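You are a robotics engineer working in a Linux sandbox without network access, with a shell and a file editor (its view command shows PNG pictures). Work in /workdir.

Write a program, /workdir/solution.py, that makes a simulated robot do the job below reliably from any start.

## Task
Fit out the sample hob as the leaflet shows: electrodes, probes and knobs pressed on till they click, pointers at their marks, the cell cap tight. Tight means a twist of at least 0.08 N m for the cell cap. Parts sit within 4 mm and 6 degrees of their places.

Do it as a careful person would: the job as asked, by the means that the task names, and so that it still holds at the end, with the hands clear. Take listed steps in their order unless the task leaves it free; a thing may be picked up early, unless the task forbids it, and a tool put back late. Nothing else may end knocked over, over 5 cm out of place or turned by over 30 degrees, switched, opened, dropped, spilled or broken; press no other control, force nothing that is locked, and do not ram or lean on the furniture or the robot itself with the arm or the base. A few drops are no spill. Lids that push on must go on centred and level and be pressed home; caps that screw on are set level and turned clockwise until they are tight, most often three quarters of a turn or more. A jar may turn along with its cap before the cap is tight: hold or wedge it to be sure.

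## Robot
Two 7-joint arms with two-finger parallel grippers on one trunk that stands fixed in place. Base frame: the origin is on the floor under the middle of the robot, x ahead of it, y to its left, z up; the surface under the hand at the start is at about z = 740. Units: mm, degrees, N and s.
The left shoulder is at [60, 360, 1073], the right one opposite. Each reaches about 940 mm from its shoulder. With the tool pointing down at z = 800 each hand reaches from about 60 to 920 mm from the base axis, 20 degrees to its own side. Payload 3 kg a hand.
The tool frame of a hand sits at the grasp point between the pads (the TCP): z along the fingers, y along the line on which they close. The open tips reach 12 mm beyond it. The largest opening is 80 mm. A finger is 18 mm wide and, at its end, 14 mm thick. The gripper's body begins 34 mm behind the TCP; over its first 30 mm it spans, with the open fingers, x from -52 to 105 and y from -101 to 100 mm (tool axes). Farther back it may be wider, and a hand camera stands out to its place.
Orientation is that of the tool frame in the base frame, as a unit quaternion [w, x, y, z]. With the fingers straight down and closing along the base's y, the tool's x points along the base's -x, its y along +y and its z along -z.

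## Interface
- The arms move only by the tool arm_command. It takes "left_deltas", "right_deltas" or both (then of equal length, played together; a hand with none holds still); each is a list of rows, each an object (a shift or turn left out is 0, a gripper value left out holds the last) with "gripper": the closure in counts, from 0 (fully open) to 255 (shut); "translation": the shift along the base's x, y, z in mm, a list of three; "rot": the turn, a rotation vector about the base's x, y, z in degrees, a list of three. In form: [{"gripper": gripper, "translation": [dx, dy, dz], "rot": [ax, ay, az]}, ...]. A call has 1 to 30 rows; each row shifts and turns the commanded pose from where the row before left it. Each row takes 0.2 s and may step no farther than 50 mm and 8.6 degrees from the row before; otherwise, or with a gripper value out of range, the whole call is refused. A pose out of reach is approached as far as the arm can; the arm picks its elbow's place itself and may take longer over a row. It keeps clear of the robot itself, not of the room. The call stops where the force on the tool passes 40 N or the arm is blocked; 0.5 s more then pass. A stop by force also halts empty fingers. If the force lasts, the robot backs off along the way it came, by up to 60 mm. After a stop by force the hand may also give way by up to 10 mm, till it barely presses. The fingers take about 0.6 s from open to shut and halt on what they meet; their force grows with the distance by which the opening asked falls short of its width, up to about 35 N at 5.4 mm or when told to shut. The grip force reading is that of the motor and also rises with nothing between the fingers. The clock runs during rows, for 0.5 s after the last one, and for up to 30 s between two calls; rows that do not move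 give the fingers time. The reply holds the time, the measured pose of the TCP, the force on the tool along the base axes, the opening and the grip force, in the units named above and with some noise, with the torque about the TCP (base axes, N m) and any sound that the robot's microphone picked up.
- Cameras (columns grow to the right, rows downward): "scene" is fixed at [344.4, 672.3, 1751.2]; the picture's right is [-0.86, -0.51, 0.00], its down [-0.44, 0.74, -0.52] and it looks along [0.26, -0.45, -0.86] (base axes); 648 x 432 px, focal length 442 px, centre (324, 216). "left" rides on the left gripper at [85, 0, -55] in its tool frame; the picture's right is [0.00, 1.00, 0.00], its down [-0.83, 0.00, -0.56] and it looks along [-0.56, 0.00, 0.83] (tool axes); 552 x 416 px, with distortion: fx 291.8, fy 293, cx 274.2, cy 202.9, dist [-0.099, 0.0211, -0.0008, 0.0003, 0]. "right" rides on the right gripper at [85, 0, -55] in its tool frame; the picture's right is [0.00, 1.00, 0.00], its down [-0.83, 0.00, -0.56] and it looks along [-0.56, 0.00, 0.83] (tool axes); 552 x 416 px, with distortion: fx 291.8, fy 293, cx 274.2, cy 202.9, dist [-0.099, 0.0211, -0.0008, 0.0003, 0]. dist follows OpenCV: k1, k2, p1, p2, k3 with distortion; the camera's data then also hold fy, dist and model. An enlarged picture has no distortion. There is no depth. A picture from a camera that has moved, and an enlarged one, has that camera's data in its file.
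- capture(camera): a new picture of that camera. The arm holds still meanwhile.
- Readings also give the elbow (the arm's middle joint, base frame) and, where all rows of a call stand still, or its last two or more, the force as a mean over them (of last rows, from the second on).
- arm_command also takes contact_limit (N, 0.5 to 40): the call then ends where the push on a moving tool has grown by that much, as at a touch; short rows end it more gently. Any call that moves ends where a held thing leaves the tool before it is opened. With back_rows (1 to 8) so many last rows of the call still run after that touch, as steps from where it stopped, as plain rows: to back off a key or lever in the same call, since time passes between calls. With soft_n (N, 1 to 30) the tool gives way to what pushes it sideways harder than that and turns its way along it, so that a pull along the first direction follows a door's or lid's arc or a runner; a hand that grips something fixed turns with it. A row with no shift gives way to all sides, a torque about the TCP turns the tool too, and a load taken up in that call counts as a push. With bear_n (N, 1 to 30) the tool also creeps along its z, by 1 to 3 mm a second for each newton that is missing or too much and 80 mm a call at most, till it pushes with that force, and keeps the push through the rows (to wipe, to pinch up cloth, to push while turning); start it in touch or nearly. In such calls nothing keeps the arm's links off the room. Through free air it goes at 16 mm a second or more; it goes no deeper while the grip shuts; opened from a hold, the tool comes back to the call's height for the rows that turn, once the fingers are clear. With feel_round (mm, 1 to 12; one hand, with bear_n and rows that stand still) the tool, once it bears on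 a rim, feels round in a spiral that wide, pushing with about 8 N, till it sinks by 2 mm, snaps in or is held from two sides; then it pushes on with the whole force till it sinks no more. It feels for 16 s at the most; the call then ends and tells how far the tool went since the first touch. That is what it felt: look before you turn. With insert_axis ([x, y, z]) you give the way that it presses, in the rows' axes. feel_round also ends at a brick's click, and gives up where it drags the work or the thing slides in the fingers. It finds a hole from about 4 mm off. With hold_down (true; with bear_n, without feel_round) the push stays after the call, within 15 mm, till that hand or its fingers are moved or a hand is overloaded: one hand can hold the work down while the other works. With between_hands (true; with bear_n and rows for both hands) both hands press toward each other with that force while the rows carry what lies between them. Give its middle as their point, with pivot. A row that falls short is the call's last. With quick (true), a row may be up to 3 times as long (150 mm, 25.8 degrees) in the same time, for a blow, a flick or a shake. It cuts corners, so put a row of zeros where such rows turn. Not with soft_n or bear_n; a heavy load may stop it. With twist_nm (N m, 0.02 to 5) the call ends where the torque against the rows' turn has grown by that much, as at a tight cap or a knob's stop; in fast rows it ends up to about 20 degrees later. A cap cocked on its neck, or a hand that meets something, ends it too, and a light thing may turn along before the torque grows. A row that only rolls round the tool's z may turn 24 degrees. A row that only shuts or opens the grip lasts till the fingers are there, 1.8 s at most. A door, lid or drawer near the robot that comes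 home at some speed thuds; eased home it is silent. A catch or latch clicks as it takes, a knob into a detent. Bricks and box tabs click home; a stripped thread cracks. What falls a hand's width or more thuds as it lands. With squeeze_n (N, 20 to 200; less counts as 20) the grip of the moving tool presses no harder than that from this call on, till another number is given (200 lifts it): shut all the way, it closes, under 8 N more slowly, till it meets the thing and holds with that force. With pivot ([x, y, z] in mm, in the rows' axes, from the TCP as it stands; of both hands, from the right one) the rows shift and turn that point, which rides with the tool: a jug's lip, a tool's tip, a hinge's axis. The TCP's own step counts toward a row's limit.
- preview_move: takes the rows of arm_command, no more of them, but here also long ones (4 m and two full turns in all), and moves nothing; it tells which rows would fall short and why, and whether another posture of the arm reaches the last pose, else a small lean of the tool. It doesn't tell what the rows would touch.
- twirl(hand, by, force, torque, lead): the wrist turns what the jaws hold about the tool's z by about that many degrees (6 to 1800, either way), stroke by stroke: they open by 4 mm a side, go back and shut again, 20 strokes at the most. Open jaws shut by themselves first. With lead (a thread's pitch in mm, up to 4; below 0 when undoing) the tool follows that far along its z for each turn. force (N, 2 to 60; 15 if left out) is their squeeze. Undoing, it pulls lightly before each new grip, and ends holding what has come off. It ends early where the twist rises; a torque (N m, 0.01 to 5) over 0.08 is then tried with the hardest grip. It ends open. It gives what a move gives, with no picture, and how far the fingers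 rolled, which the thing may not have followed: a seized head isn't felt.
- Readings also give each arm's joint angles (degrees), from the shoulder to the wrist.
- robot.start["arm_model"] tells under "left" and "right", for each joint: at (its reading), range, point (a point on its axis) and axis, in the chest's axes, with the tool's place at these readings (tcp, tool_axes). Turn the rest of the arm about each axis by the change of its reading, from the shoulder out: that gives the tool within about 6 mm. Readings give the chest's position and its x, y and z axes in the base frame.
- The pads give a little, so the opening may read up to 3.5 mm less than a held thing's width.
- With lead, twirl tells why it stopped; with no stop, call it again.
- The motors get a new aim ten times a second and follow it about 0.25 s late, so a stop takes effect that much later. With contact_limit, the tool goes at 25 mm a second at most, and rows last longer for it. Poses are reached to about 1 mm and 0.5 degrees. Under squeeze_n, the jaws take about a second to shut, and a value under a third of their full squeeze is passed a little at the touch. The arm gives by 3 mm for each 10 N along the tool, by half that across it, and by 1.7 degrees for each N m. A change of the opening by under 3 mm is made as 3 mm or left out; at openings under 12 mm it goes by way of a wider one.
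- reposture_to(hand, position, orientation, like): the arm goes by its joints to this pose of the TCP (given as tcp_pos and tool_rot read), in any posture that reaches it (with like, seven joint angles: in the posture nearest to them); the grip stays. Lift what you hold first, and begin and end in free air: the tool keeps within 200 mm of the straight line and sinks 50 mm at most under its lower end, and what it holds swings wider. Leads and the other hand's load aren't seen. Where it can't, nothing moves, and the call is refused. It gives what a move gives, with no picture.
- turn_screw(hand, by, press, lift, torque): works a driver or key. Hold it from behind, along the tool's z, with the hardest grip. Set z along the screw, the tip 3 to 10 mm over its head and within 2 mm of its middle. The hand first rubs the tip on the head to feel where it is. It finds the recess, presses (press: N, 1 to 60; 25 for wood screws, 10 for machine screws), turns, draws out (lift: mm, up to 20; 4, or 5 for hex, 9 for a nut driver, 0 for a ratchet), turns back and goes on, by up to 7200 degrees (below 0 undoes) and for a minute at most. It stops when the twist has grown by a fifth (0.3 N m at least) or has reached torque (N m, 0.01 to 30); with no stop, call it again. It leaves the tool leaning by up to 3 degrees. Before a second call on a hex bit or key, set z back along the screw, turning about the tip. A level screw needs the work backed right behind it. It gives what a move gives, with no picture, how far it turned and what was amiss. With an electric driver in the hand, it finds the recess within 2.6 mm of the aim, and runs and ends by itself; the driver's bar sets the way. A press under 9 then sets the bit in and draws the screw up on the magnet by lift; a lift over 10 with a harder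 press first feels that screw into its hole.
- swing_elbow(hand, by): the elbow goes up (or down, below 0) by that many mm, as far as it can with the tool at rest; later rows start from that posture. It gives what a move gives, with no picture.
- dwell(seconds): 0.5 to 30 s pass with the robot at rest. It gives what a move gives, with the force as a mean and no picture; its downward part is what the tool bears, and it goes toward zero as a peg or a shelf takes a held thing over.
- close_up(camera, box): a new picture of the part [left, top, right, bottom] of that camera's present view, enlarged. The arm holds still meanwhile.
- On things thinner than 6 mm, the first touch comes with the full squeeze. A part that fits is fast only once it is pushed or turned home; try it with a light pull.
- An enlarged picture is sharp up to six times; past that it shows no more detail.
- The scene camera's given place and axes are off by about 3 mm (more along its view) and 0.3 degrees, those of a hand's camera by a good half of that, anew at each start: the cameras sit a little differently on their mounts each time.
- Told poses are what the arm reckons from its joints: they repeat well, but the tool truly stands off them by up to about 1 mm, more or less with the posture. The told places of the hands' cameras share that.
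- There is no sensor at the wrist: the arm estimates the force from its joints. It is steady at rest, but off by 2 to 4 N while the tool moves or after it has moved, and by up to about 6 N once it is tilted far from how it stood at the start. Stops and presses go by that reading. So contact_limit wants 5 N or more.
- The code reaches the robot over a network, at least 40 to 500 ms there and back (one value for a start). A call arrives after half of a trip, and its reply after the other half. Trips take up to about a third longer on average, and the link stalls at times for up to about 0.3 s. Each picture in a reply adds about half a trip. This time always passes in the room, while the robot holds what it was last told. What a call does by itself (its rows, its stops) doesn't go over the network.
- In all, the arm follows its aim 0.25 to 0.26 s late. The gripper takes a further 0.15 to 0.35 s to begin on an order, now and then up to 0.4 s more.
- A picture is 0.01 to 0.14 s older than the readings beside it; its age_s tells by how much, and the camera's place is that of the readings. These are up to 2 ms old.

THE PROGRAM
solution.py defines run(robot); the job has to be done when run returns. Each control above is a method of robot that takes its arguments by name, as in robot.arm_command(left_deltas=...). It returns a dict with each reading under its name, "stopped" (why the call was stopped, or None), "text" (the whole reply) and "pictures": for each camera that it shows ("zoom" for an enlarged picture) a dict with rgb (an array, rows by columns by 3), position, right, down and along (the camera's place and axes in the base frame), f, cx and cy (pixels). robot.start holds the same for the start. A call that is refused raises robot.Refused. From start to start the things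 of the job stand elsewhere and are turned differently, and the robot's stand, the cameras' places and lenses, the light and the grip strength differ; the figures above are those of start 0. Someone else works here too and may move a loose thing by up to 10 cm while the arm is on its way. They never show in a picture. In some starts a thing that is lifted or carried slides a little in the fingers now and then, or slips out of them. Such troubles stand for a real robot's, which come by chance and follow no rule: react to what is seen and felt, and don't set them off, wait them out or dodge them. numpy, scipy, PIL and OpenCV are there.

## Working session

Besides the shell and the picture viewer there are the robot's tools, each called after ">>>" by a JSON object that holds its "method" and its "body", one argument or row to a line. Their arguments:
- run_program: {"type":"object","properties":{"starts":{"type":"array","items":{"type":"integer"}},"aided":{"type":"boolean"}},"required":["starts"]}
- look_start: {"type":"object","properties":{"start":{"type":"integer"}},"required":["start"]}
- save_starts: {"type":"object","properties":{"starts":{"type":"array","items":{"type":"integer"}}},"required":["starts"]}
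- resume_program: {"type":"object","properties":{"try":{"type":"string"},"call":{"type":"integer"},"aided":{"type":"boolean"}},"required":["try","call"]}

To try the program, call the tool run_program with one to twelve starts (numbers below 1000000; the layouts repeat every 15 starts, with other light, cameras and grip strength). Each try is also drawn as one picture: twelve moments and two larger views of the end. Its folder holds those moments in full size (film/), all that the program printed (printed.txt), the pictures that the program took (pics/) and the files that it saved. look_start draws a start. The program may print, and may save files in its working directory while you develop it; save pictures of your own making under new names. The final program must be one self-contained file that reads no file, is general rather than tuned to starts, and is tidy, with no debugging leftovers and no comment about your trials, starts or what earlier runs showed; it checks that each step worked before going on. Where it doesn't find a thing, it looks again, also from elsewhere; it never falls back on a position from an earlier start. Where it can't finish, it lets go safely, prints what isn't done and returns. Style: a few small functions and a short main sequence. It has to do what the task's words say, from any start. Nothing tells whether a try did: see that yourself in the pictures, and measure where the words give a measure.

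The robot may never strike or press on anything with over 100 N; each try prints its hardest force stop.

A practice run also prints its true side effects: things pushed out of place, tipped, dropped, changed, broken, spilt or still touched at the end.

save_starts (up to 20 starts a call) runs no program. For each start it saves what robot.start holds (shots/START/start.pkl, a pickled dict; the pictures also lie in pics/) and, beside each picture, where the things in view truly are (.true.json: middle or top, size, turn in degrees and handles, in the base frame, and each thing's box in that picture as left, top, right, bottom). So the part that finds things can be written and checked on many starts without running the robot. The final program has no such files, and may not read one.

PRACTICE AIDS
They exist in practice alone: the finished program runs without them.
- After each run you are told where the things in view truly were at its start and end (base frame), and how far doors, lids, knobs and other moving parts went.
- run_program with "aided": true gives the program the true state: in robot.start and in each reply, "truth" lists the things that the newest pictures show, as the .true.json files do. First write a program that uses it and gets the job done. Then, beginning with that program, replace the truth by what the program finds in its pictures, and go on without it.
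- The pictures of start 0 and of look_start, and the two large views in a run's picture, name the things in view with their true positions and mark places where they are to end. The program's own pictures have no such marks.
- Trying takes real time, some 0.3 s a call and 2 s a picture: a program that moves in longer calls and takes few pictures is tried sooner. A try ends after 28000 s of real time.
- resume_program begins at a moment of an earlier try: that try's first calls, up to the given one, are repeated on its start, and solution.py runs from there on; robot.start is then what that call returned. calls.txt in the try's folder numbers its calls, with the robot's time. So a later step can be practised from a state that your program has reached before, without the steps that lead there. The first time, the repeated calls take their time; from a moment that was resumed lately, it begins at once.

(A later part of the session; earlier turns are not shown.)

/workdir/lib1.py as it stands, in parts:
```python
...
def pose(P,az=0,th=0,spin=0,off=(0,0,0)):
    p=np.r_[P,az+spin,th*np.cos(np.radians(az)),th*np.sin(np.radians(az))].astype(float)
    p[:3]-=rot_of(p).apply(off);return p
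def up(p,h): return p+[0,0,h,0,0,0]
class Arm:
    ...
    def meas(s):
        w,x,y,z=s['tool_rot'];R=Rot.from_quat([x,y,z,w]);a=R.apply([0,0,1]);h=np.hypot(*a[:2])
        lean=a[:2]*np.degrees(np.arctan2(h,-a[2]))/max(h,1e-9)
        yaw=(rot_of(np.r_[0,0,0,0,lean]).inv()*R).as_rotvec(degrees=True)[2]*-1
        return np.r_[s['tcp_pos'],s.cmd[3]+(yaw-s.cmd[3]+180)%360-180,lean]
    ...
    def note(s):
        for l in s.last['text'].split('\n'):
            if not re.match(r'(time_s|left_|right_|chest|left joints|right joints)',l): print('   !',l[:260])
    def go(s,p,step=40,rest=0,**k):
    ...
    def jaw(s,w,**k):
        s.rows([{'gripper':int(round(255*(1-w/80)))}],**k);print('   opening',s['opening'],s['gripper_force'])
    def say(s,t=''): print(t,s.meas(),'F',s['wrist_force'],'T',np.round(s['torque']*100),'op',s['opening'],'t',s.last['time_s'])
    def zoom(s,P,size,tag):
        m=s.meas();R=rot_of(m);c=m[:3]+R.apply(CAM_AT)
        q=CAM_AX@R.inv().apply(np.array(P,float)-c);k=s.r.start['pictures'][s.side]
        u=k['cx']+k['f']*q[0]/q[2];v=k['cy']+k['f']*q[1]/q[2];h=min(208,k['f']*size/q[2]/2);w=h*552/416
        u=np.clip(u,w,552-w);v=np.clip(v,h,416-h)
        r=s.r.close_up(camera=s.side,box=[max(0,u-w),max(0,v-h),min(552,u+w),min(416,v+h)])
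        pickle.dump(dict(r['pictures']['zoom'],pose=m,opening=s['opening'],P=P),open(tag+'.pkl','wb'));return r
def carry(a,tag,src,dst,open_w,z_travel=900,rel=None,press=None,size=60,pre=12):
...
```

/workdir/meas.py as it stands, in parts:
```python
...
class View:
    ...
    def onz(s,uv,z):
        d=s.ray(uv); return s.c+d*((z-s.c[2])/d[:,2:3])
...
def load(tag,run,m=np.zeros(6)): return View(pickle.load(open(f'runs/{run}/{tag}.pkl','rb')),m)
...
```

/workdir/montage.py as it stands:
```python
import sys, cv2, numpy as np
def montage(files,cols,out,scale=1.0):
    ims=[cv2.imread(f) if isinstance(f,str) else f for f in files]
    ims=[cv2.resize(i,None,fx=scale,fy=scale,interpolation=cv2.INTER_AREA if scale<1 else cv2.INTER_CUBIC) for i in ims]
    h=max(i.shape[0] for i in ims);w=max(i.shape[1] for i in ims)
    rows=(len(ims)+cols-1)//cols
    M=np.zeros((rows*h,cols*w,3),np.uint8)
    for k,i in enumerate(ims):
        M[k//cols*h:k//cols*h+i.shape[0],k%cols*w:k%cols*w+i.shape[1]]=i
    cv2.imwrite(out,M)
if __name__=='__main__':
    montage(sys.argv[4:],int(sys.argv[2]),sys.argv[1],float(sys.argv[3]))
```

View /workdir/start0/pics/000_scene.png

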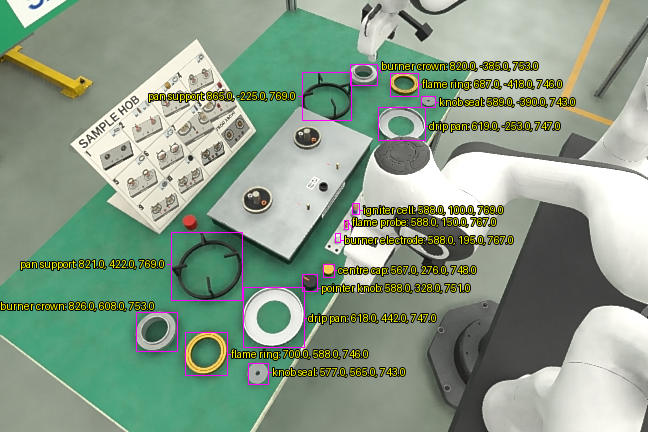

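```bash
cd /workdir && python -c "
import pickle,cv2,numpy as np
from montage import montage
ims=[]
for s in (1,7):
    for t in ('survey0','survey1','survey2'):
        ims.append(np.ascontiguousarray(pickle.load(open(f'runs/010_start{s}/{t}.pkl','rb'))['rgb'][::-1,::-1,::-1]))
montage(ims,3,'m.png',1.0)
"; ls runs/00[2-8]*; cat runs/009_start0/printed.txt | head -150
```

```text
runs/002_start0:
calls.txt
film
film.png
pics
printed.txt
solution.py

runs/003_start0:
calls.txt
film
film.png
pics
printed.txt
solution.py

runs/004_start0:
bl.pkl
bl2.pkl
calls.txt
film
film.png
pics
printed.txt
solution.py

runs/005_start0:
bl.pkl
bl2.pkl
br.pkl
calls.txt
cellsock.pkl
cellsock2.pkl
crown.pkl
crown2.pkl
film
film.png
knob.pkl
knob2.pkl
knobr.pkl
pan.pkl
pan2.pkl
pics
printed.txt
rack.pkl
rack2.pkl
rackr.pkl
redcap.pkl
ring.pkl
ring2.pkl
seal.pkl
seal2.pkl
shaft.pkl
shaft2.pkl
solution.py
sup.pkl
sup2.pkl

runs/006_start0:
burner0.pkl
burner1.pkl
burner2.pkl
burner3.pkl
burner4.pkl
burner5.pkl
burner6.pkl
burner7.pkl
burner8.pkl
calls.txt
crown3.pkl
crown4.pkl
film
film.png
front0.pkl
front1.pkl
front2.pkl
front3.pkl
overview.pkl
overviewL.pkl
pics
printed.txt
redcap.pkl
redcap2.pkl
solution.py
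sup3.pkl
sup4.pkl

runs/007_start0:
calls.txt
film
film.png
hand0.pkl
hand1.pkl
hand2.pkl
hand3.pkl
hand4.pkl
pics
pose0.pkl
pose1.pkl
pose2.pkl
pose3.pkl
pose4.pkl
printed.txt
solution.py

runs/008_start0:
calls.txt
cap.pkl
film
film.png
pics
printed.txt
solution.py
== probe
   opening 26.4 0.1
at pick [ 587.1  150.4  781.6 -180.    19.8    0. ] F [-0.8  0.4  0. ] T [ -5. -14.  14.] op 26.4 t 14.6
   opening 9.8 34.7
shut [ 587.2  150.3  781.8 -180.    19.8    0. ] F [-0.7  0.3  0. ] T [ -4. -13.  14.] op 9.8 t 16.2
lifted [ 586.6  150.3  898.9 -180.    19.8    0. ] F [-1.6 -1.  -0.9] T [ 12. -19. -10.] op 9.8 t 19.2
over [ 787.2  222.6  862.8 -180.    19.9    0. ] F [-1.3 -0.3 -1.2] T [  2. -21. -19.] op 9.8 t 23.1
   ! stopped in row 3 (left hand): the force on the tool changed by as much as was asked; the commanded pose now lies on the row's line, as far along as the tool got
touch [ 787.4  221.6  843.3 -180.    19.8    0. ] F [-0.6 -0.4  0.2] T [ 10. -12.  -2.] op 9.8 t 25.6
   want [ 786.8  222.   836.7 -180.    20.     0. ]
   ! heard: snap
pressed [ 787.6  221.7  835.7 -179.9   20.2   -0.1] F [-1.4 -0.5 10.2] T [12.  1. -3.] op 9.8 t 27.8
   opening 19.9 0.2
== elec
   opening 25.9 0.1
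at pick [ 586.1  195.7  782.7 -180.1   20.1   -0. ] F [-0.3 -0.6  0.6] T [ 5. -1. 16.] op 25.9 t 40.7
   opening 9.8 35.2
shut [ 586.   195.6  782.5 -180.1   20.1   -0. ] F [-0.9 -0.2  0.4] T [-3. -8. 13.] op 9.8 t 42.1
lifted [ 585.9  195.3  899.8 -180.1   20.1   -0. ] F [-0.4  0.4 -1.4] T [  6. -11. -22.] op 9.8 t 45.2
over [ 829.5  222.8  863.1 -180.1   20.1   -0. ] F [ 0.2  0.4 -0.5] T [ -8.  -9. -16.] op 9.7 t 49.2
   ! stopped in row 3 (left hand): the force on the tool changed by as much as was asked; the commanded pose now lies on the row's line, as far along as the tool got
touch [ 829.3  222.3  838.9 -180.1   20.1   -0. ] F [ 1.  -0.4  0. ] T [16. -3. -2.] op 9.7 t 51.9
   want [ 829.8  222.   836.7 -180.    20.     0. ]
   ! heard: snap
pressed [ 829.4  221.6  837.5 -180.1   20.7   -0.1] F [-9.   0.2 20.1] T [20. 15. -5.] op 9.7 t 54.1
   opening 19.7 0.0
== cap
   opening 41.8 0.1
at pick [ 565.2  277.2  756.5 -179.8   20.     0.2] F [-0.7 -0.4  0.6] T [  5. -17.  11.] op 41.8 t 68.8
   opening 26.6 34.9
shut [ 565.5  276.7  756.5 -179.8   20.     0.2] F [-1.4  0.4  0.4] T [-12. -17.  -1.] op 26.6 t 71.4
lifted [ 565.4  277.1  899.6 -179.8   20.1    0.2] F [ 0.4 -0.3 -0.7] T [  2.   9. -13.] op 26.6 t 74.7
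over [ 808.1  222.9  861.6 -179.8   20.1    0.2] F [ 0.5 -0.6 -1.1] T [ -1.   0. -10.] op 26.6 t 78.7
   ! stopped in row 3 (left hand): the force on the tool changed by as much as was asked; the commanded pose now lies on the row's line, as far along as the tool got
touch [ 808.3  222.4  836.8 -179.8   20.1    0.3] F [-0.1  0.   1.2] T [ 1. -3. 19.] op 26.6 t 81.5
   want [ 807.9  222.   835.6 -180.    20.     0. ]
   opening 36.6 0.1
== pan
   opening 19.6 0.1
at pick [616.9 374.1 757.6   0.    0.3   0.5] F [ 0.2  0.7 -1.1] T [-4. -2.  0.] op 19.6 t 97.2
   opening 3.7 35.7
shut [616.8 374.2 757.5   0.    0.3   0.5] F [-0.1  0.8 -1.2] T [-2. -9.  2.] op 3.7 t 98.6
lifted [616.5 375.  899.9   0.    0.2   0.3] F [-0.1 -1.3 -1.3] T [-1.  5. -3.] op 3.7 t 101.9
over [809.1 154.6 842.1   0.    0.2   0.3] F [-0.8  0.4 -0.2] T [-22. -10.  18.] op 3.7 t 106.4
   ! stopped in row 3 (left hand): the force on the tool changed by as much as was asked; the commanded pose now lies on the row's line, as far along as the tool got
touch [809.2 154.6 815.9   0.    0.3   0.6] F [ 0.  -1.1  0.7] T [10.  5.  5.] op 3.7 t 109.3
   want [810.  153.4 815.    0.    0.    0. ]
   opening 13.7 0.1
== crown
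   opening 79.0 0.2
   ! stopped in row 3 (left hand): the force on the tool changed by as much as was asked; the commanded pose now lies on the row's line, as far along as the tool got
at pick [ 818.4  605.8  774.4 -162.1   20.9    7.3] F [-0.6 -0.3  1. ] T [ 0. -1. -1.] op 79.0 t 125.5
   opening 63.4 34.5
shut [ 817.8  606.9  776.8 -161.9   21.1    7.4] F [-1.4 -1.5  3.1] T [20.  3. -9.] op 63.4 t 127.5
lifted [ 815.7  605.7  899.9 -161.8   20.8    7. ] F [-0.4 -0.9 -3.2] T [  7. -22.   5.] op 63.4 t 130.5
over [ 800.5  222.3  876.9 -180.    22.1   -0.1] F [-0.4 -0.3 -1.6] T [11. -6.  4.] op 63.4 t 135.2
   ! stopped in row 5 (left hand): the force on the tool changed by as much as was asked; the commanded pose now lies on the row's line, as far along as the tool got
touch [ 800.7  222.6  840.4 -180.    22.1    0.2] F [-0.9 -0.2 -0.1] T [  0. -17.   7.] op 63.4 t 138.4
   want [ 800.7  222.   832.7 -180.    22.     0. ]
   opening 79.3 0.1
== ring
   opening 26.2 0.1
at pick [699.2 549.5 757.1   0.1   0.2   0.2] F [-0.3 -1.   0.3] T [11. -2. -1.] op 26.2 t 154.5
   opening 10.6 35.1
shut [699.2 549.4 756.7   0.1   0.2   0.1] F [ 0.9 -0.5  0.4] T [-5. 11. -3.] op 10.6 t 155.9
lifted [699.2 549.2 898.9   0.2  -0.    0.2] F [-0.6 -1.1 -4.2] T [  6. -16. -16.] op 10.4 t 159.3
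over [809.  183.5 865.6   0.1  -0.    0.2] F [ 0.2 -0.6 -2.9] T [  4.   4. -17.] op 10.3 t 164.0
   ! stopped in row 3 (left hand): the force on the tool changed by as much as was asked; the commanded pose now lies on the row's line, as far along as the tool got
touch [809.9 183.4 841.5   0.1  -0.    0.2] F [-1.7 -0.6 -1.3] T [  1. -20.   5.] op 10.4 t 166.7
   want [810. 183. 840.   0.   0.   0.]
   opening 19.3 0.0
== sup
   opening 26.3 0.1
at pick [ 781.8  384.   799.  -134.1   10.4   10.5] F [ 0.  -1.2  0.8] T [11.  4.  8.] op 26.3 t 181.2
   opening 5.5 35.2
shut [ 781.9  383.9  799.3 -134.2   10.5   10.7] F [ 0.4 -1.9  0.5] T [ 23. -11.   0.] op 5.5 t 182.4
lifted [ 781.5  383.5  939.8 -134.1   10.3   10.6] F [-0.9 -1.3 -3.9] T [ -6.  -2. -12.] op 5.5 t 185.7
over [ 771.4  184.8  911.9 -135.    10.7   10.5] F [-1.5 -0.4 -4.6] T [-18.   9. -15.] op 5.5 t 190.3
   ! stopped in row 6 (left hand): the force on the tool changed by as much as was asked; the commanded pose now lies on the row's line, as far along as the tool got
touch [ 771.5  184.3  857.3 -135.2   10.9   10.7] F [-0.4 -0.3 -2.5] T [-13.   4.  12.] op 5.5 t 194.2
   want [ 772.1  184.1  856.8 -135.    10.6   10.6]
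   opening 20.5 0.0
```

View /workdir/m.png

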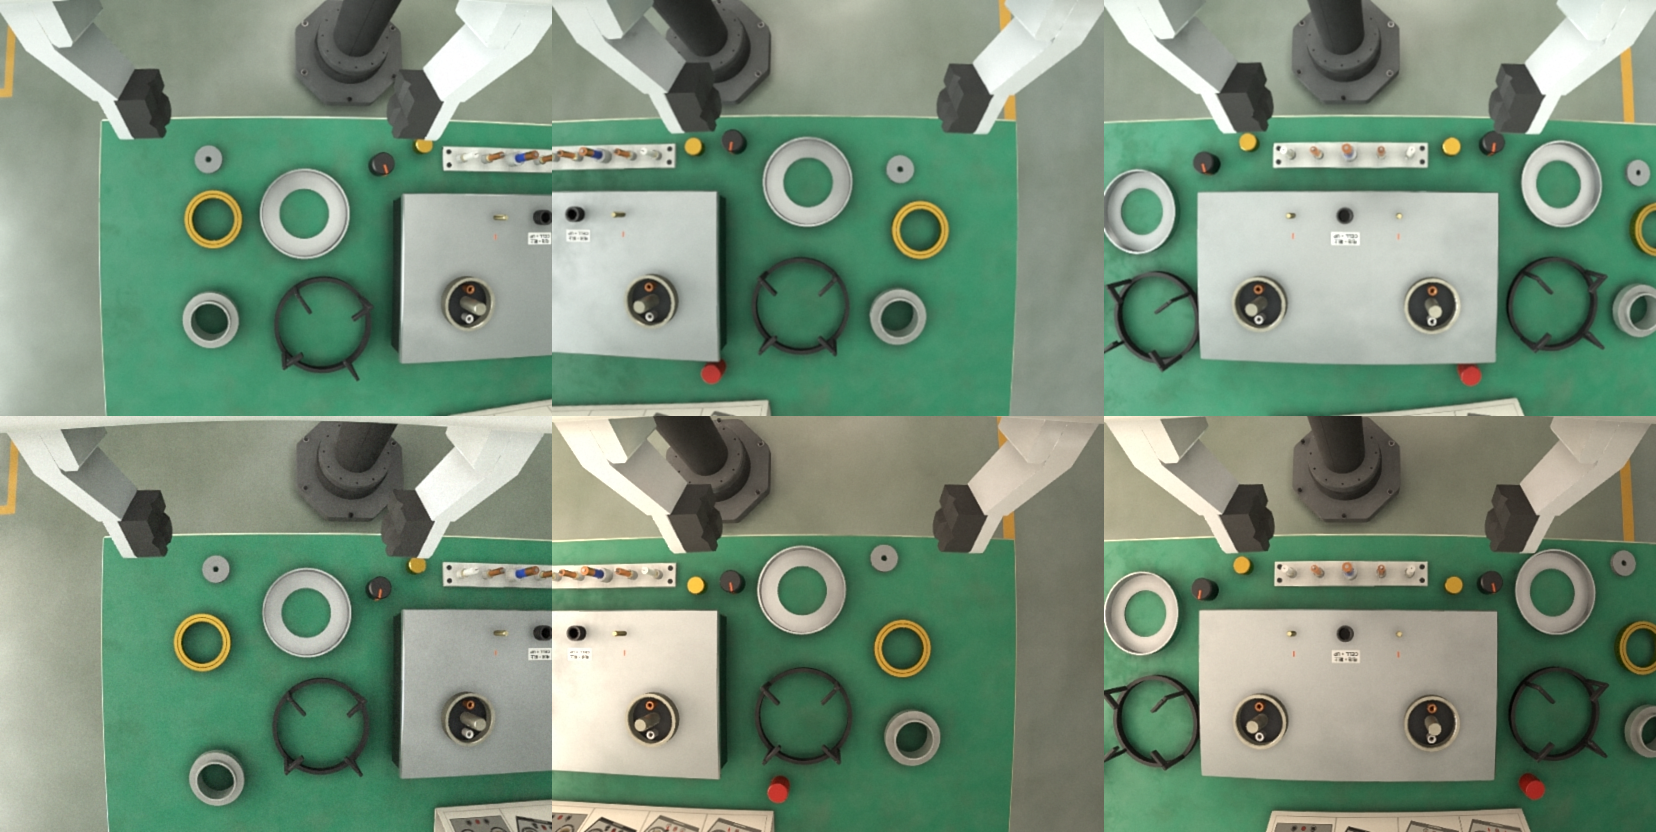

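```bash
cd /workdir && ls runs/002_start0/pics runs/003_start0/pics | head -60; cat tab.py; python tab.py | head -60
```

```text
runs/002_start0/pics:
000_left.json
000_left.png
000_right.json
000_right.png
000_scene.json
000_scene.png
001_zoom.json
001_zoom.png
002_zoom.json
002_zoom.png
003_zoom.json
003_zoom.png
004_zoom.json
004_zoom.png
005_zoom.json
005_zoom.png
006_zoom.json
006_zoom.png
007_zoom.json
007_zoom.png
008_zoom.json
008_zoom.png

runs/003_start0/pics:
000_left.json
000_left.png
000_right.json
000_right.png
000_scene.json
000_scene.png
003_left.json
003_left.png
006_left.json
006_left.png
007_zoom.json
007_zoom.png
008_zoom.json
008_zoom.png
009_zoom.json
009_zoom.png
010_zoom.json
010_zoom.png
011_zoom.json
011_zoom.png
012_zoom.json
012_zoom.png
013_zoom.json
013_zoom.png
014_zoom.json
014_zoom.png
016_zoom.json
016_zoom.png
import json,glob,pickle,numpy as np
for s in range(15):
    seen={}
    for f in glob.glob(f'shots/{s}/pics/*.true.json'):
        for t in json.load(open(f))['things']:
            seen[(t['name'],tuple(t['centre']))]=t
    st=pickle.load(open(f'shots/{s}/start.pkl','rb'))
    print('--',s,st['left_tcp_pos'],st['right_tcp_pos'],st['left_tool_rot'],st['right_tool_rot'],st['chest position'])
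    print('; '.join(f"{k[0].split()[-1]} {k[1][0]:.0f},{k[1][1]:.0f},{k[1][2]:.0f} {seen[k]['yaw']:.0f}" for k in sorted(seen)))
    if s==0: 
        print(st.keys()); 
    if s in(1,2): print({k[0]:seen[k]['size'] for k in seen})
-- 0 [441.7, 315.6, 1034.8] [678.5, -162.3, 1071.6] [0.0, 0.0, 1.0, 0.0] [0.0, 0.002, 1.0, 0.0] [0.0, -0.0, 1072.9]
crown 820,-385,753 -118; crown 826,608,753 -99; electrode 588,195,767 -90; cap 567,276,748 -73; cap 583,-77,748 -71; pan 618,442,747 -95; pan 619,-253,747 -89; probe 588,150,767 -90; ring 687,-418,746 -102; ring 700,588,746 -80; cell 588,100,769 -90; seal 577,565,743 -80; seal 589,-390,743 -106; support 821,422,769 -89; support 865,-225,769 -86; knob 588,328,751 -90
dict_keys(['stopped', 'text', 'time_s', 'left_tcp_pos', 'left_tool_rot', 'left_wrist_force', 'left_torque', 'left_opening', 'left_gripper_force', 'left_joint angles', 'left_elbow', 'right_tcp_pos', 'right_tool_rot', 'right_wrist_force', 'right_torque', 'right_opening', 'right_gripper_force', 'right_joint angles', 'right_elbow', 'chest position', 'chest axes', 'pictures', 'arm_model'])
-- 1 [485.7, 337.4, 1064.1] [531.5, -135.1, 1097.7] [0.0, 0.0, 1.0, 0.0] [0.0, 0.0, 1.0, 0.0] [-0.1, 0.0, 1073.1]
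crown 844,590,753 -70; crown 846,-406,753 -54; electrode 588,195,767 -90; cap 568,-64,748 -69; cap 576,262,748 -59; pan 632,445,747 -93; pan 679,-258,747 -89; probe 588,150,767 -90; ring 688,-402,746 -81; ring 707,625,746 -88; cell 588,100,769 -90; seal 593,-411,743 -96; seal 610,593,743 -99; support 830,435,769 -90; support 858,-228,769 -100; knob 569,327,751 -99
{'drip pan': [140.0, 140.0, 14.0], 'burner crown': [88.0, 86.0, 26.0], 'flame ring': [90.0, 88.0, 13.0], 'centre cap': [28.0, 28.0, 16.0], 'pan support': [156.0, 156.0, 58.0], 'knob seal': [44.0, 44.0, 6.0], 'igniter cell': [14.0, 14.0, 50.0], 'burner electrode': [11.0, 11.0, 43.0], 'flame probe': [11.0, 11.0, 43.0], 'pointer knob': [36.0, 36.0, 23.0]}
-- 2 [481.0, 366.7, 1071.1] [518.8, -161.7, 1057.9] [0.0, 0.0, 1.0, 0.0] [0.0, 0.0, 1.0, 0.0] [0.1, 0.2, 1073.0]
crown 865,623,753 -120; crown 872,-410,753 -103; electrode 588,195,767 -90; cap 561,-73,748 -69; cap 597,275,748 -122; pan 641,436,747 -86; pan 648,-247,747 -81; probe 588,150,767 -90; ring 702,585,746 -76; ring 708,-410,746 -92; cell 588,100,769 -90; seal 568,552,743 -82; seal 597,-373,743 -53; support 830,422,769 -88; support 844,-233,769 -96; knob 588,328,751 -90
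{'drip pan': [140.0, 140.0, 14.0], 'burner crown': [88.0, 86.0, 26.0], 'flame ring': [90.0, 88.0, 13.0], 'centre cap': [28.0, 28.0, 16.0], 'pan support': [156.0, 156.0, 58.0], 'knob seal': [44.0, 44.0, 6.0], 'igniter cell': [14.0, 14.0, 50.0], 'burner electrode': [11.0, 11.0, 43.0], 'flame probe': [11.0, 11.0, 43.0], 'pointer knob': [36.0, 36.0, 23.0]}
-- 3 [510.9, 340.8, 1059.9] [587.5, -172.1, 1040.5] [0.001, 0.0, 1.0, 0.0] [0.0, 0.0, 1.0, 0.0] [-0.0, -0.0, 1073.1]
crown 874,-424,753 -78; crown 902,621,753 -60; electrode 588,195,767 -90; cap 599,277,748 -100; cap 602,-60,748 -72; pan 623,443,747 -100; pan 624,-245,747 -100; probe 588,150,767 -90; ring 689,623,746 -82; ring 704,-410,746 -109; cell 588,100,769 -90; seal 569,588,743 -78; seal 587,-375,743 -54; support 821,427,769 -89; support 845,-232,769 -91; knob 595,328,751 -90
-- 4 [593.4, 342.8, 1042.0] [652.5, -151.0, 1028.7] [0.0, 0.0, 1.0, 0.0] [0.0, 0.001, 1.0, 0.001] [-0.0, -0.1, 1073.2]
crown 832,-393,753 -83; crown 862,616,753 -66; electrode 588,195,767 -90; cap 562,260,748 -69; cap 564,-59,748 -82; pan 614,432,747 -92; pan 651,-248,747 -98; probe 588,150,767 -90; ring 702,589,746 -99; ring 706,-417,746 -79; cell 588,100,769 -90; seal 586,-409,743 -84; seal 593,611,743 -121; support 818,436,769 -92; support 846,-237,769 -84; knob 593,316,751 -99
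-- 5 [584.2, 365.3, 1080.1] [653.1, -133.9, 1055.5] [-0.001, -0.003, 1.0, -0.001] [0.0, 0.0, 1.0, 0.0] [-0.2, -0.0, 1072.9]
crown 827,621,753 -100; crown 890,-400,753 -82; electrode 588,195,767 -90; cap 555,258,748 -78; cap 586,-66,748 -91; pan 628,-234,747 -88; pan 634,437,747 -90; probe 588,150,767 -90; ring 688,600,746 -108; ring 711,-429,746 -95; cell 588,100,769 -90; seal 587,560,743 -107; seal 592,-397,743 -88; support 826,-225,769 -97; support 830,435,769 -90; knob 611,305,751 -99
-- 6 [479.4, 307.2, 1085.5] [561.7, -185.6, 1030.9] [0.0, 0.0, 1.0, 0.0] [0.0, -0.001, 1.0, 0.0] [-0.2, 0.1, 1073.0]
crown 833,626,753 -124; crown 835,-402,753 -83; electrode 588,195,767 -90; cap 559,-76,748 -85; cap 612,277,748 -80; pan 635,454,747 -88; pan 676,-243,747 -99; probe 588,150,767 -90; ring 706,-406,746 -77; ring 713,629,746 -91; cell 588,100,769 -90; seal 592,-391,743 -70; seal 616,587,743 -64; support 827,432,769 -92; support 863,-247,769 -94; knob 608,343,751 -69
-- 7 [595.0, 309.2, 1090.3] [404.7, -68.0, 1081.5] [0.0, 0.001, 1.0, 0.001] [0.001, -0.001, 1.0, 0.0] [-0.0, -0.1, 1073.1]
crown 850,614,753 -57; crown 918,-399,753 -64; electrode 588,195,767 -90; cap 575,-76,748 -99; cap 607,266,748 -61; pan 615,436,747 -90; pan 653,-255,747 -87; probe 588,150,767 -90; ring 700,-421,746 -104; ring 707,597,746 -91; cell 588,100,769 -90; seal 562,569,743 -95; seal 582,-401,743 -78; support 817,440,769 -89; support 835,-232,769 -92; knob 603,325,751 -79
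-- 8 [554.6, 287.3, 1091.7] [688.3, -104.6, 1096.1] [0.0, 0.0, 1.0, 0.0] [0.0, -0.001, 1.0, 0.0] [0.1, -0.1, 1072.8]
crown 846,604,753 -104; crown 868,-407,753 -112; electrode 588,195,767 -90; cap 566,258,748 -89; cap 596,-61,748 -92; pan 627,-235,747 -90; pan 638,447,747 -99; probe 588,150,767 -90; ring 690,-371,746 -93; ring 693,596,746 -98; cell 588,100,769 -90; seal 573,608,743 -89; seal 593,-363,743 -98; support 827,435,769 -91; support 918,-238,769 -88; knob 578,329,751 -105
-- 9 [491.1, 299.7, 1039.7] [593.3, -136.7, 1059.8] [-0.001, 0.001, 1.0, 0.0] [0.0, 0.0, 1.0, 0.0] [-0.1, 0.0, 1073.1]
crown 842,-409,753 -64; crown 861,562,753 -89; electrode 588,195,767 -90; cap 568,275,748 -86; cap 610,-59,748 -71; pan 621,454,747 -95; pan 634,-249,747 -77; probe 588,150,767 -90; ring 694,610,746 -84; ring 701,-419,746 -79; cell 588,100,769 -90; seal 578,580,743 -89; seal 595,-371,743 -90; support 831,424,769 -90; support 861,-242,769 -87; knob 607,332,751 -87
-- 10 [520.5, 393.5, 1096.5] [611.1, -172.3, 1088.3] [0.0, 0.001, 1.0, 0.0] [0.0, -0.001, 1.0, 0.001] [-0.0, 0.0, 1073.3]
crown 854,636,753 -79; crown 884,-430,753 -76; electrode 588,195,767 -90; cap 561,-58,748 -118; cap 614,260,748 -87; pan 642,450,747 -87; pan 678,-242,747 -87; probe 588,150,767 -90; ring 690,-384,746 -97; ring 703,594,746 -101; cell 588,100,769 -90; seal 587,-418,743 -96; seal 613,571,743 -87; support 835,416,769 -91; support 859,-239,769 -80; knob 554,299,751 -90
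-- 11 [583.1, 372.8, 1105.5] [504.3, -95.9, 1110.9] [0.0, 0.0, 1.0, 0.0] [0.0, 0.0, 1.0, 0.0] [0.1, 0.1, 1072.9]
crown 822,599,753 -100; crown 844,-395,753 -91; electrode 588,195,767 -90; cap 553,-61,748 -84; cap 582,271,748 -82; pan 625,-249,747 -83; pan 643,436,747 -90; probe 588,150,767 -90; ring 685,585,746 -100; ring 687,-404,746 -93; cell 588,100,769 -90; seal 585,-414,743 -72; seal 590,590,743 -110; support 823,-227,769 -85; support 825,428,769 -96; knob 605,323,751 -96
-- 12 [497.2, 276.2, 1066.8] [524.6, -179.2, 1098.8] [0.0, 0.0, 1.0, 0.0] [0.0, -0.001, 1.0, 0.0] [-0.0, 0.0, 1073.0]
crown 835,-404,753 -113; crown 868,605,753 -95; electrode 588,195,767 -90; cap 565,259,748 -75; cap 604,-76,748 -106; pan 645,-230,747 -90; pan 645,430,747 -90; probe 588,150,767 -90; ring 695,620,746 -109; ring 709,-376,746 -102; cell 588,100,769 -90; seal 571,560,743 -84; seal 580,-408,743 -96; support 819,429,769 -86; support 870,-230,769 -79; knob 583,315,751 -90
-- 13 [473.3, 311.9, 1109.4] [558.3, -158.1, 1098.0] [0.0, 0.0, 1.0, 0.0] [0.0, 0.0, 1.0, 0.0] [-0.1, 0.0, 1072.9]
crown 851,-417,753 -74; crown 871,607,753 -93; electrode 588,195,767 -90; cap 587,-70,748 -101; cap 604,261,748 -91; pan 645,430,747 -90; pan 677,-235,747 -90; probe 588,150,767 -90; ring 695,577,746 -86; ring 707,-381,746 -84; cell 588,100,769 -90; seal 563,-404,743 -94; seal 582,565,743 -71; support 817,428,769 -95; support 868,-240,769 -87; knob 612,310,751 -90
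-- 14 [444.0, 331.5, 1079.9] [665.6, -149.6, 1028.1] [0.0, 0.0, 1.0, 0.0] [0.0, -0.001, 1.0, -0.001] [-0.1, -0.1, 1072.9]
crown 852,-426,753 -102; crown 867,606,753 -83; electrode 588,195,767 -90; cap 584,-66,748 -60; cap 618,274,748 -81; pan 643,-243,747 -96; pan 649,434,747 -90; probe 588,150,767 -90; ring 680,592,746 -85; ring 694,-419,746 -85; cell 588,100,769 -90; seal 572,548,743 -87; seal 584,-377,743 -120; support 820,-218,769 -88; support 830,435,769 -90; knob 584,323,751 -91
```

```bash
cd /workdir && python montage.py m.png 3 1.0 runs/003_start0/pics/007_zoom.png runs/003_start0/pics/008_zoom.png runs/003_start0/pics/009_zoom.png runs/003_start0/pics/010_zoom.png runs/003_start0/pics/011_zoom.png runs/003_start0/pics/012_zoom.png runs/003_start0/pics/013_zoom.png runs/003_start0/pics/014_zoom.png runs/003_start0/pics/016_zoom.png
```

```text
(no output)
```

View /workdir/m.png

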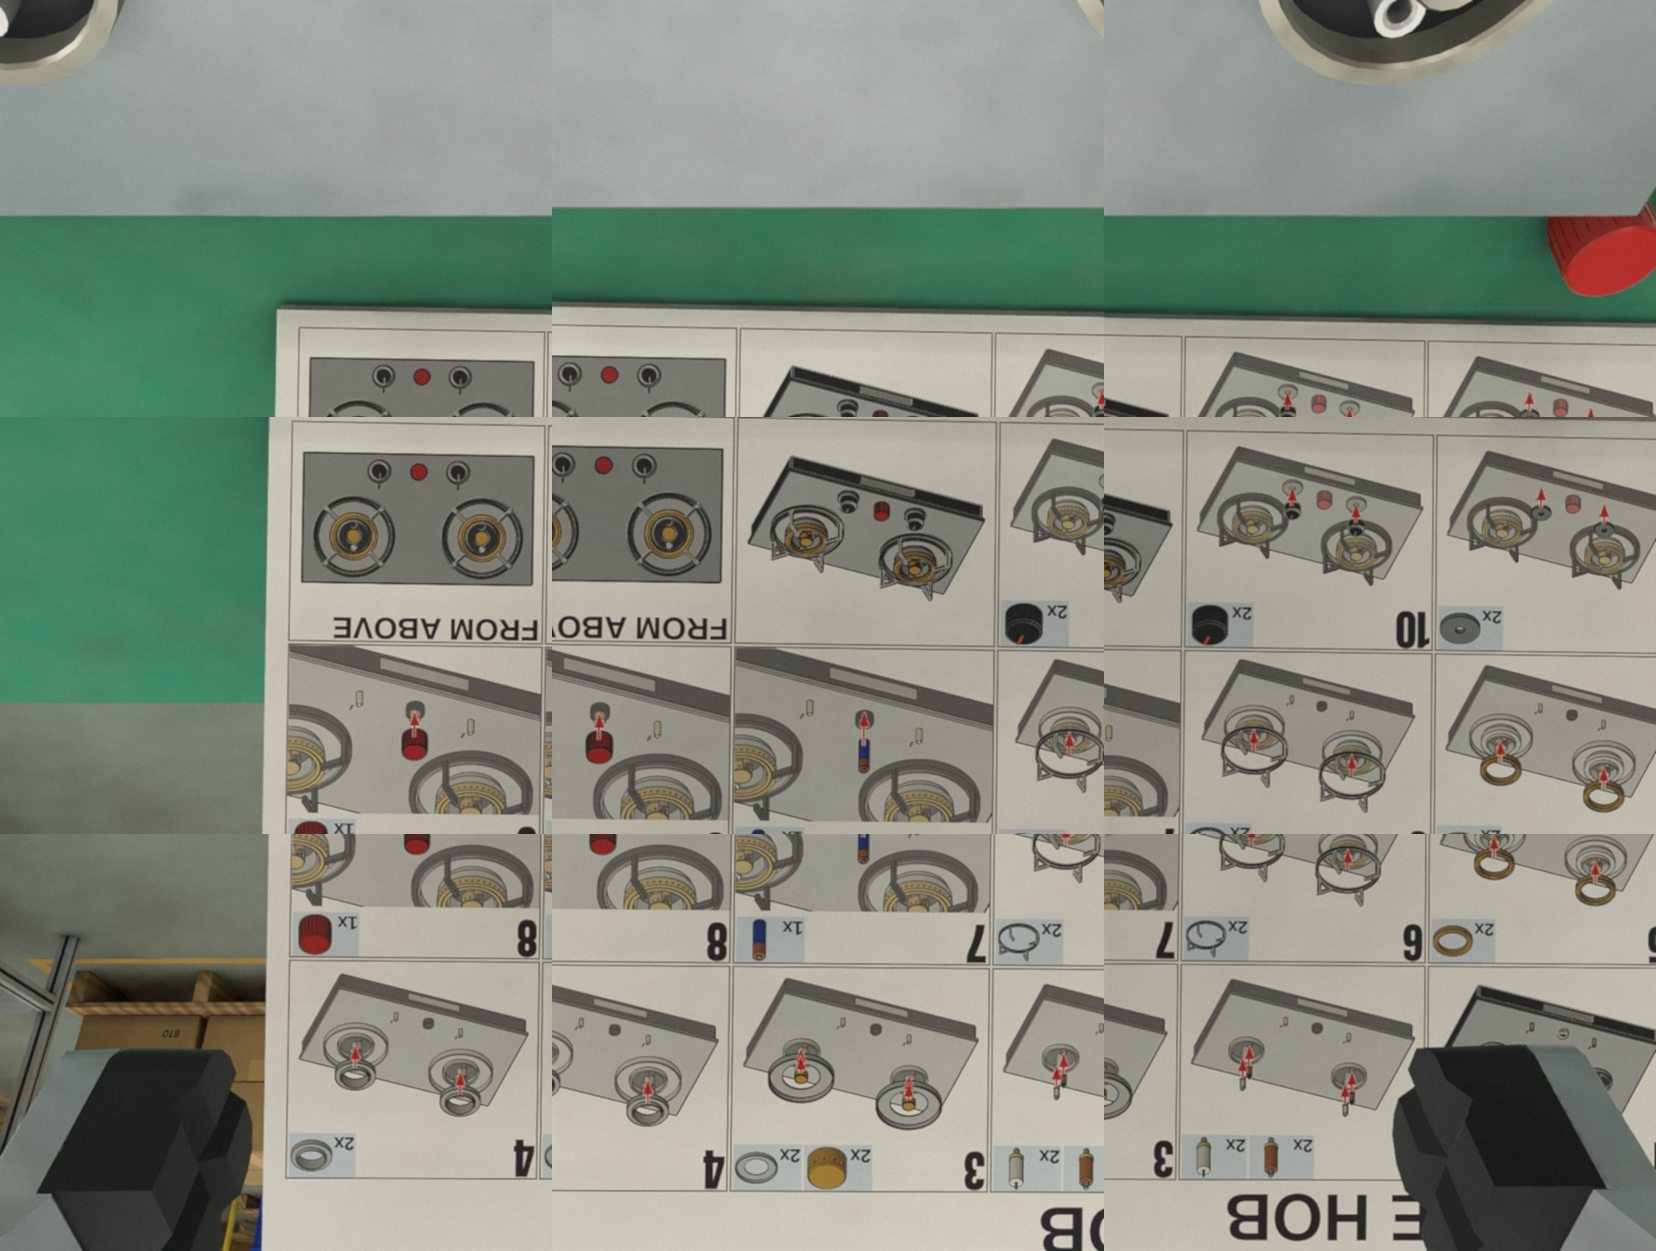

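```bash
cd /workdir && cat > m6.py <<'E'
import pickle,numpy as np,cv2
from meas import View
for s in range(15):
    st=pickle.load(open(f'shots/{s}/start.pkl','rb'))
    v=View(st['pictures']['scene']);im=v.img
    r,g,b=im[...,0],im[...,1],im[...,2]
    m=((r>1.9*g)&(r>1.9*b)&(r>60)).astype(np.uint8)
    n,l,stt,c=cv2.connectedComponentsWithStats(m)
    out=[]
    for k in range(1,n):
        if stt[k,4]>25:
            P=v.onz([c[k]],757)[0]
            if 500<P[0]<1100 and abs(P[1])<700: out.append((P.round(0)[:2].tolist(),int(stt[k,4])))
    print(s,out)
E
python m6.py; python -c "
import json
print(open('shots/0/pics/000_scene.true.json').read()[:900])"
```

```text
0 [([941.0, 350.0], 140)]
1 [([941.0, 284.0], 65)]
2 [([950.0, 295.0], 159)]
3 [([936.0, 311.0], 68)]
4 [([939.0, 380.0], 79)]
5 [([934.0, 404.0], 153)]
6 [([940.0, 393.0], 109)]
7 [([926.0, 387.0], 81)]
8 [([946.0, 412.0], 139)]
9 [([948.0, 301.0], 83)]
10 [([937.0, 300.0], 137)]
11 [([941.0, 396.0], 73)]
12 [([938.0, 284.0], 107)]
13 [([955.0, 429.0], 83)]
14 [([947.0, 427.0], 205)]
{"time_s": 0.0, "things": [{"name": "drip pan", "centre": [618.0, 442.0, 747.0], "size": [140.0, 140.0, 14.0], "yaw": -95.0, "tilt": 0, "foot_top_z": [740.0, 754.0], "box": [243, 287, 304, 347]}, {"name": "burner crown", "centre": [826.0, 608.0, 753.0], "size": [88.0, 86.0, 26.0], "yaw": -99.0, "tilt": 0, "foot_top_z": [740.0, 766.0], "box": [136, 312, 177, 351]}, {"name": "flame ring", "centre": [700.0, 588.0, 746.0], "size": [90.0, 88.0, 13.0], "yaw": -80.0, "tilt": 0, "foot_top_z": [740.0, 753.0], "box": [185, 332, 227, 375]}, {"name": "centre cap", "centre": [567.0, 276.0, 748.0], "size": [28.0, 28.0, 16.0], "yaw": -73.0, "tilt": 0, "foot_top_z": [740.0, 756.0], "box": [323, 264, 334, 277]}, {"name": "pan support", "centre":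 [821.0, 422.0, 769.0], "size": [156.0, 156.0, 58.0], "yaw": -89.0, "tilt": 0, "foot_top_z": [740.0, 798.0], "box": [171, 232, 242, 300]}, {"name": "knob seal", "
```

```bash
cd /workdir && cat lib1.py > solution.py && cat >> solution.py <<'E'
def red(a,P,tag):
    p=a.zoom(P,130,tag)['pictures']['zoom'];im=p['rgb'].astype(float)
    m=(im[...,0]>1.9*im[...,1])&(im[...,0]>1.9*im[...,2])&(im[...,0]>50)
    n,l,st,c=cv2.connectedComponentsWithStats(m.astype(np.uint8));k=1+st[1:,4].argmax();u,v=c[k]+.5
    d=np.array(p['along'])+(u-p['cx'])/p['f']*np.array(p['right'])+(v-p['cy'])/p['f']*np.array(p['down'])
    c=np.array(p['position']);Q=c+d*(760-c[2])/d[2];print('red',Q);return Q
def cell(a):
    carry(a,'cell',pose([588,100,788],0,0,0,(0,0,5)),pose([685,100,815],0,0,0,(0,0,5)),30,rel=24)
def run(robot):
    x=robot.start['left_tcp_pos'][0]
    L=Arm(robot,'left');R=Arm(robot,'right')
    if abs(x-510.9)<2:
        R.go(pose([500,-450,1000]),step=48);a=L
        carry(a,'cell',pose([588,100,789],0,0,-180,(0,0,7)),None,30)
        tip=(0,0,52);C=np.array([938,308,760.])
        a.go(pose([900,300,860],20,28,-180,tip));a.go(pose([938,270,815],20,28,-180,tip),rest=2);a.say('above')
        C=red(a,C,'n0');a.go(pose([C[0],C[1]-32,815],20,28,-180,tip));a.go(pose([C[0],C[1]-32,748],20,28,-180,tip),contact_limit=6,step=10);a.say('down')
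        for i in range(4):
            a.go(pose([C[0]+2,C[1]-26,748],20,28,-180,tip),step=10,rest=1)
            a.go(pose([C[0]+2,C[1]+8,748],20,28,-180,tip),step=6);a.say('pushed')
            a.go(pose([C[0]+2,C[1]+2,748],20,28,-180,tip),step=6,rest=2)
            C=red(a,C+[0,30,0],f'n{i+1}')
            if C[1]>400: break
        a.go(up(a.cmd,90));a.go(pose([685,100,900],0,0,-180,(0,0,7)));a.go(pose([685,100,870],0,0,-180,(0,0,7)),rest=2);a.zoom([685,100,820],70,'cell_over')
        a.go(pose([685,100,810],0,0,-180,(0,0,7)),contact_limit=6,step=10);a.say('touch');a.jaw(26);a.go(up(a.cmd,70),rest=2);a.zoom([685,100,810],70,'cell_done')
    if abs(x-554.6)<2:
        R.go(pose([500,-450,1000]),step=48);a=L
        s=52*np.array([-.7071,-.7071,0])
        carry(a,'sup',pose(s+[827,435,793],45,15,-180,(0,0,6)),pose(s+[810,222,851],45,15,-180,(0,0,6)),26,940,20)
        a.go(up(a.cmd,30));cell(a)
        a.go(pose([800,400,930],0,20,-180));a.go(pose([935,410,850],8,42,-180,(0,0,8)),rest=2);C=red(a,[949,409,760],'r0');C[2]=755
        src=pose(C,8,42,-180,(0,0,8));print(robot.preview_move(left_deltas=[{'translation':(src-a.cmd)[:3].tolist()}])['text'])
        a.jaw(48);a.go(up(src,30));a.go(src,step=6,rest=2);a.say('at cap');print(src);a.jaw(0);a.go(up(a.cmd,20),step=10);a.go(up(a.cmd,120),rest=2);a.zoom(a.cmd[:3],70,'red_held')
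        a.go(pose([685,330,900],0,42,-180,(0,0,8)));a.go(pose([685,100,900],0,42,-180,(0,0,8)));a.go(pose([685,100,850],0,42,-180,(0,0,8)),rest=2);a.zoom([685,100,830],80,'red_over')
        a.go(pose([685,100,810],0,42,-180,(0,0,8)),contact_limit=6,step=10);a.say('touch');z=a.cmd[2]-8*.743;print('z',z);a.jaw(46);a.go(up(a.cmd,70),rest=2);a.zoom([685,100,820],80,'red_set')
        a.go(pose([685,100,890],0,0,0),rest=2);a.zoom([685,100,820],80,'red_set2')
        a.go(pose([685,100,z+8],0,0,0),step=10,rest=1);a.jaw(0);a.say('gripped')
        for i in range(3):
            a.last=robot.twirl(hand='left',by=360,force=20,torque=.15,lead=2);a.note();a.say('twirled');print(a.last['text'][:300])
        a.cmd=a.meas();a.go(up(a.cmd,70),rest=2);a.zoom([685,100,820],80,'red_done')
    if abs(x-593.4)<2:
        R.go(pose([500,-450,1000]),step=48);a=L
        carry(a,'seal',pose([593,611,753.5]),pose([685,175,811.5]),58,rel=52,size=80)
        carry(a,'knob',pose([593,316,757],-9),pose([685,175,821]),50,rel=46,press=30,size=80)
    if abs(x-441.7)<2:
        L.go(pose([500,450,1000]),step=48);a=R;B=np.array([810,-22,0])
        carry(a,'probe',pose([588,50,778],0,22,180,(0,0,5)),pose(B+[-21.5,0,832],0,22,180,(0,0,5)),26,rel=20,press=30)
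        carry(a,'elec',pose([588,5,778],0,22,180,(0,0,5)),pose(B+[21.5,0,832],0,22,180,(0,0,5)),26,rel=20,press=30)
        carry(a,'cap',pose([583,-77,751],0,20,180,(0,0,6)),pose(B+[0,0,830],0,20,180,(0,0,6)),42,rel=36)
        u=lambda t:np.array([np.cos(np.radians(t)),np.sin(np.radians(t)),0])
        carry(a,'pan',pose([619,-253,757]-68.6*u(60),-30),pose(B+[0,0,815]-68.6*u(60),-30),20,rel=14)
        carry(a,'crown',pose([820,-385,760],0,22,180,(5,0,12.5)),pose(B+[0,0,823],20,22,180,(5,0,12.5)),79,rel=79,size=110)
        carry(a,'ring',pose([687,-418,758]-39*u(62),-28),pose(B+[0,0,840]-39*u(62),-28),26,rel=19,size=90)
        carry(a,'sup',pose([865,-225,793]-52*u(49),49,15,180,(0,0,6)),pose(B+[0,0,851]-52*u(45),45,15,180,(0,0,6)),26,940,20,size=120)
E
```

```text
(no output)
```

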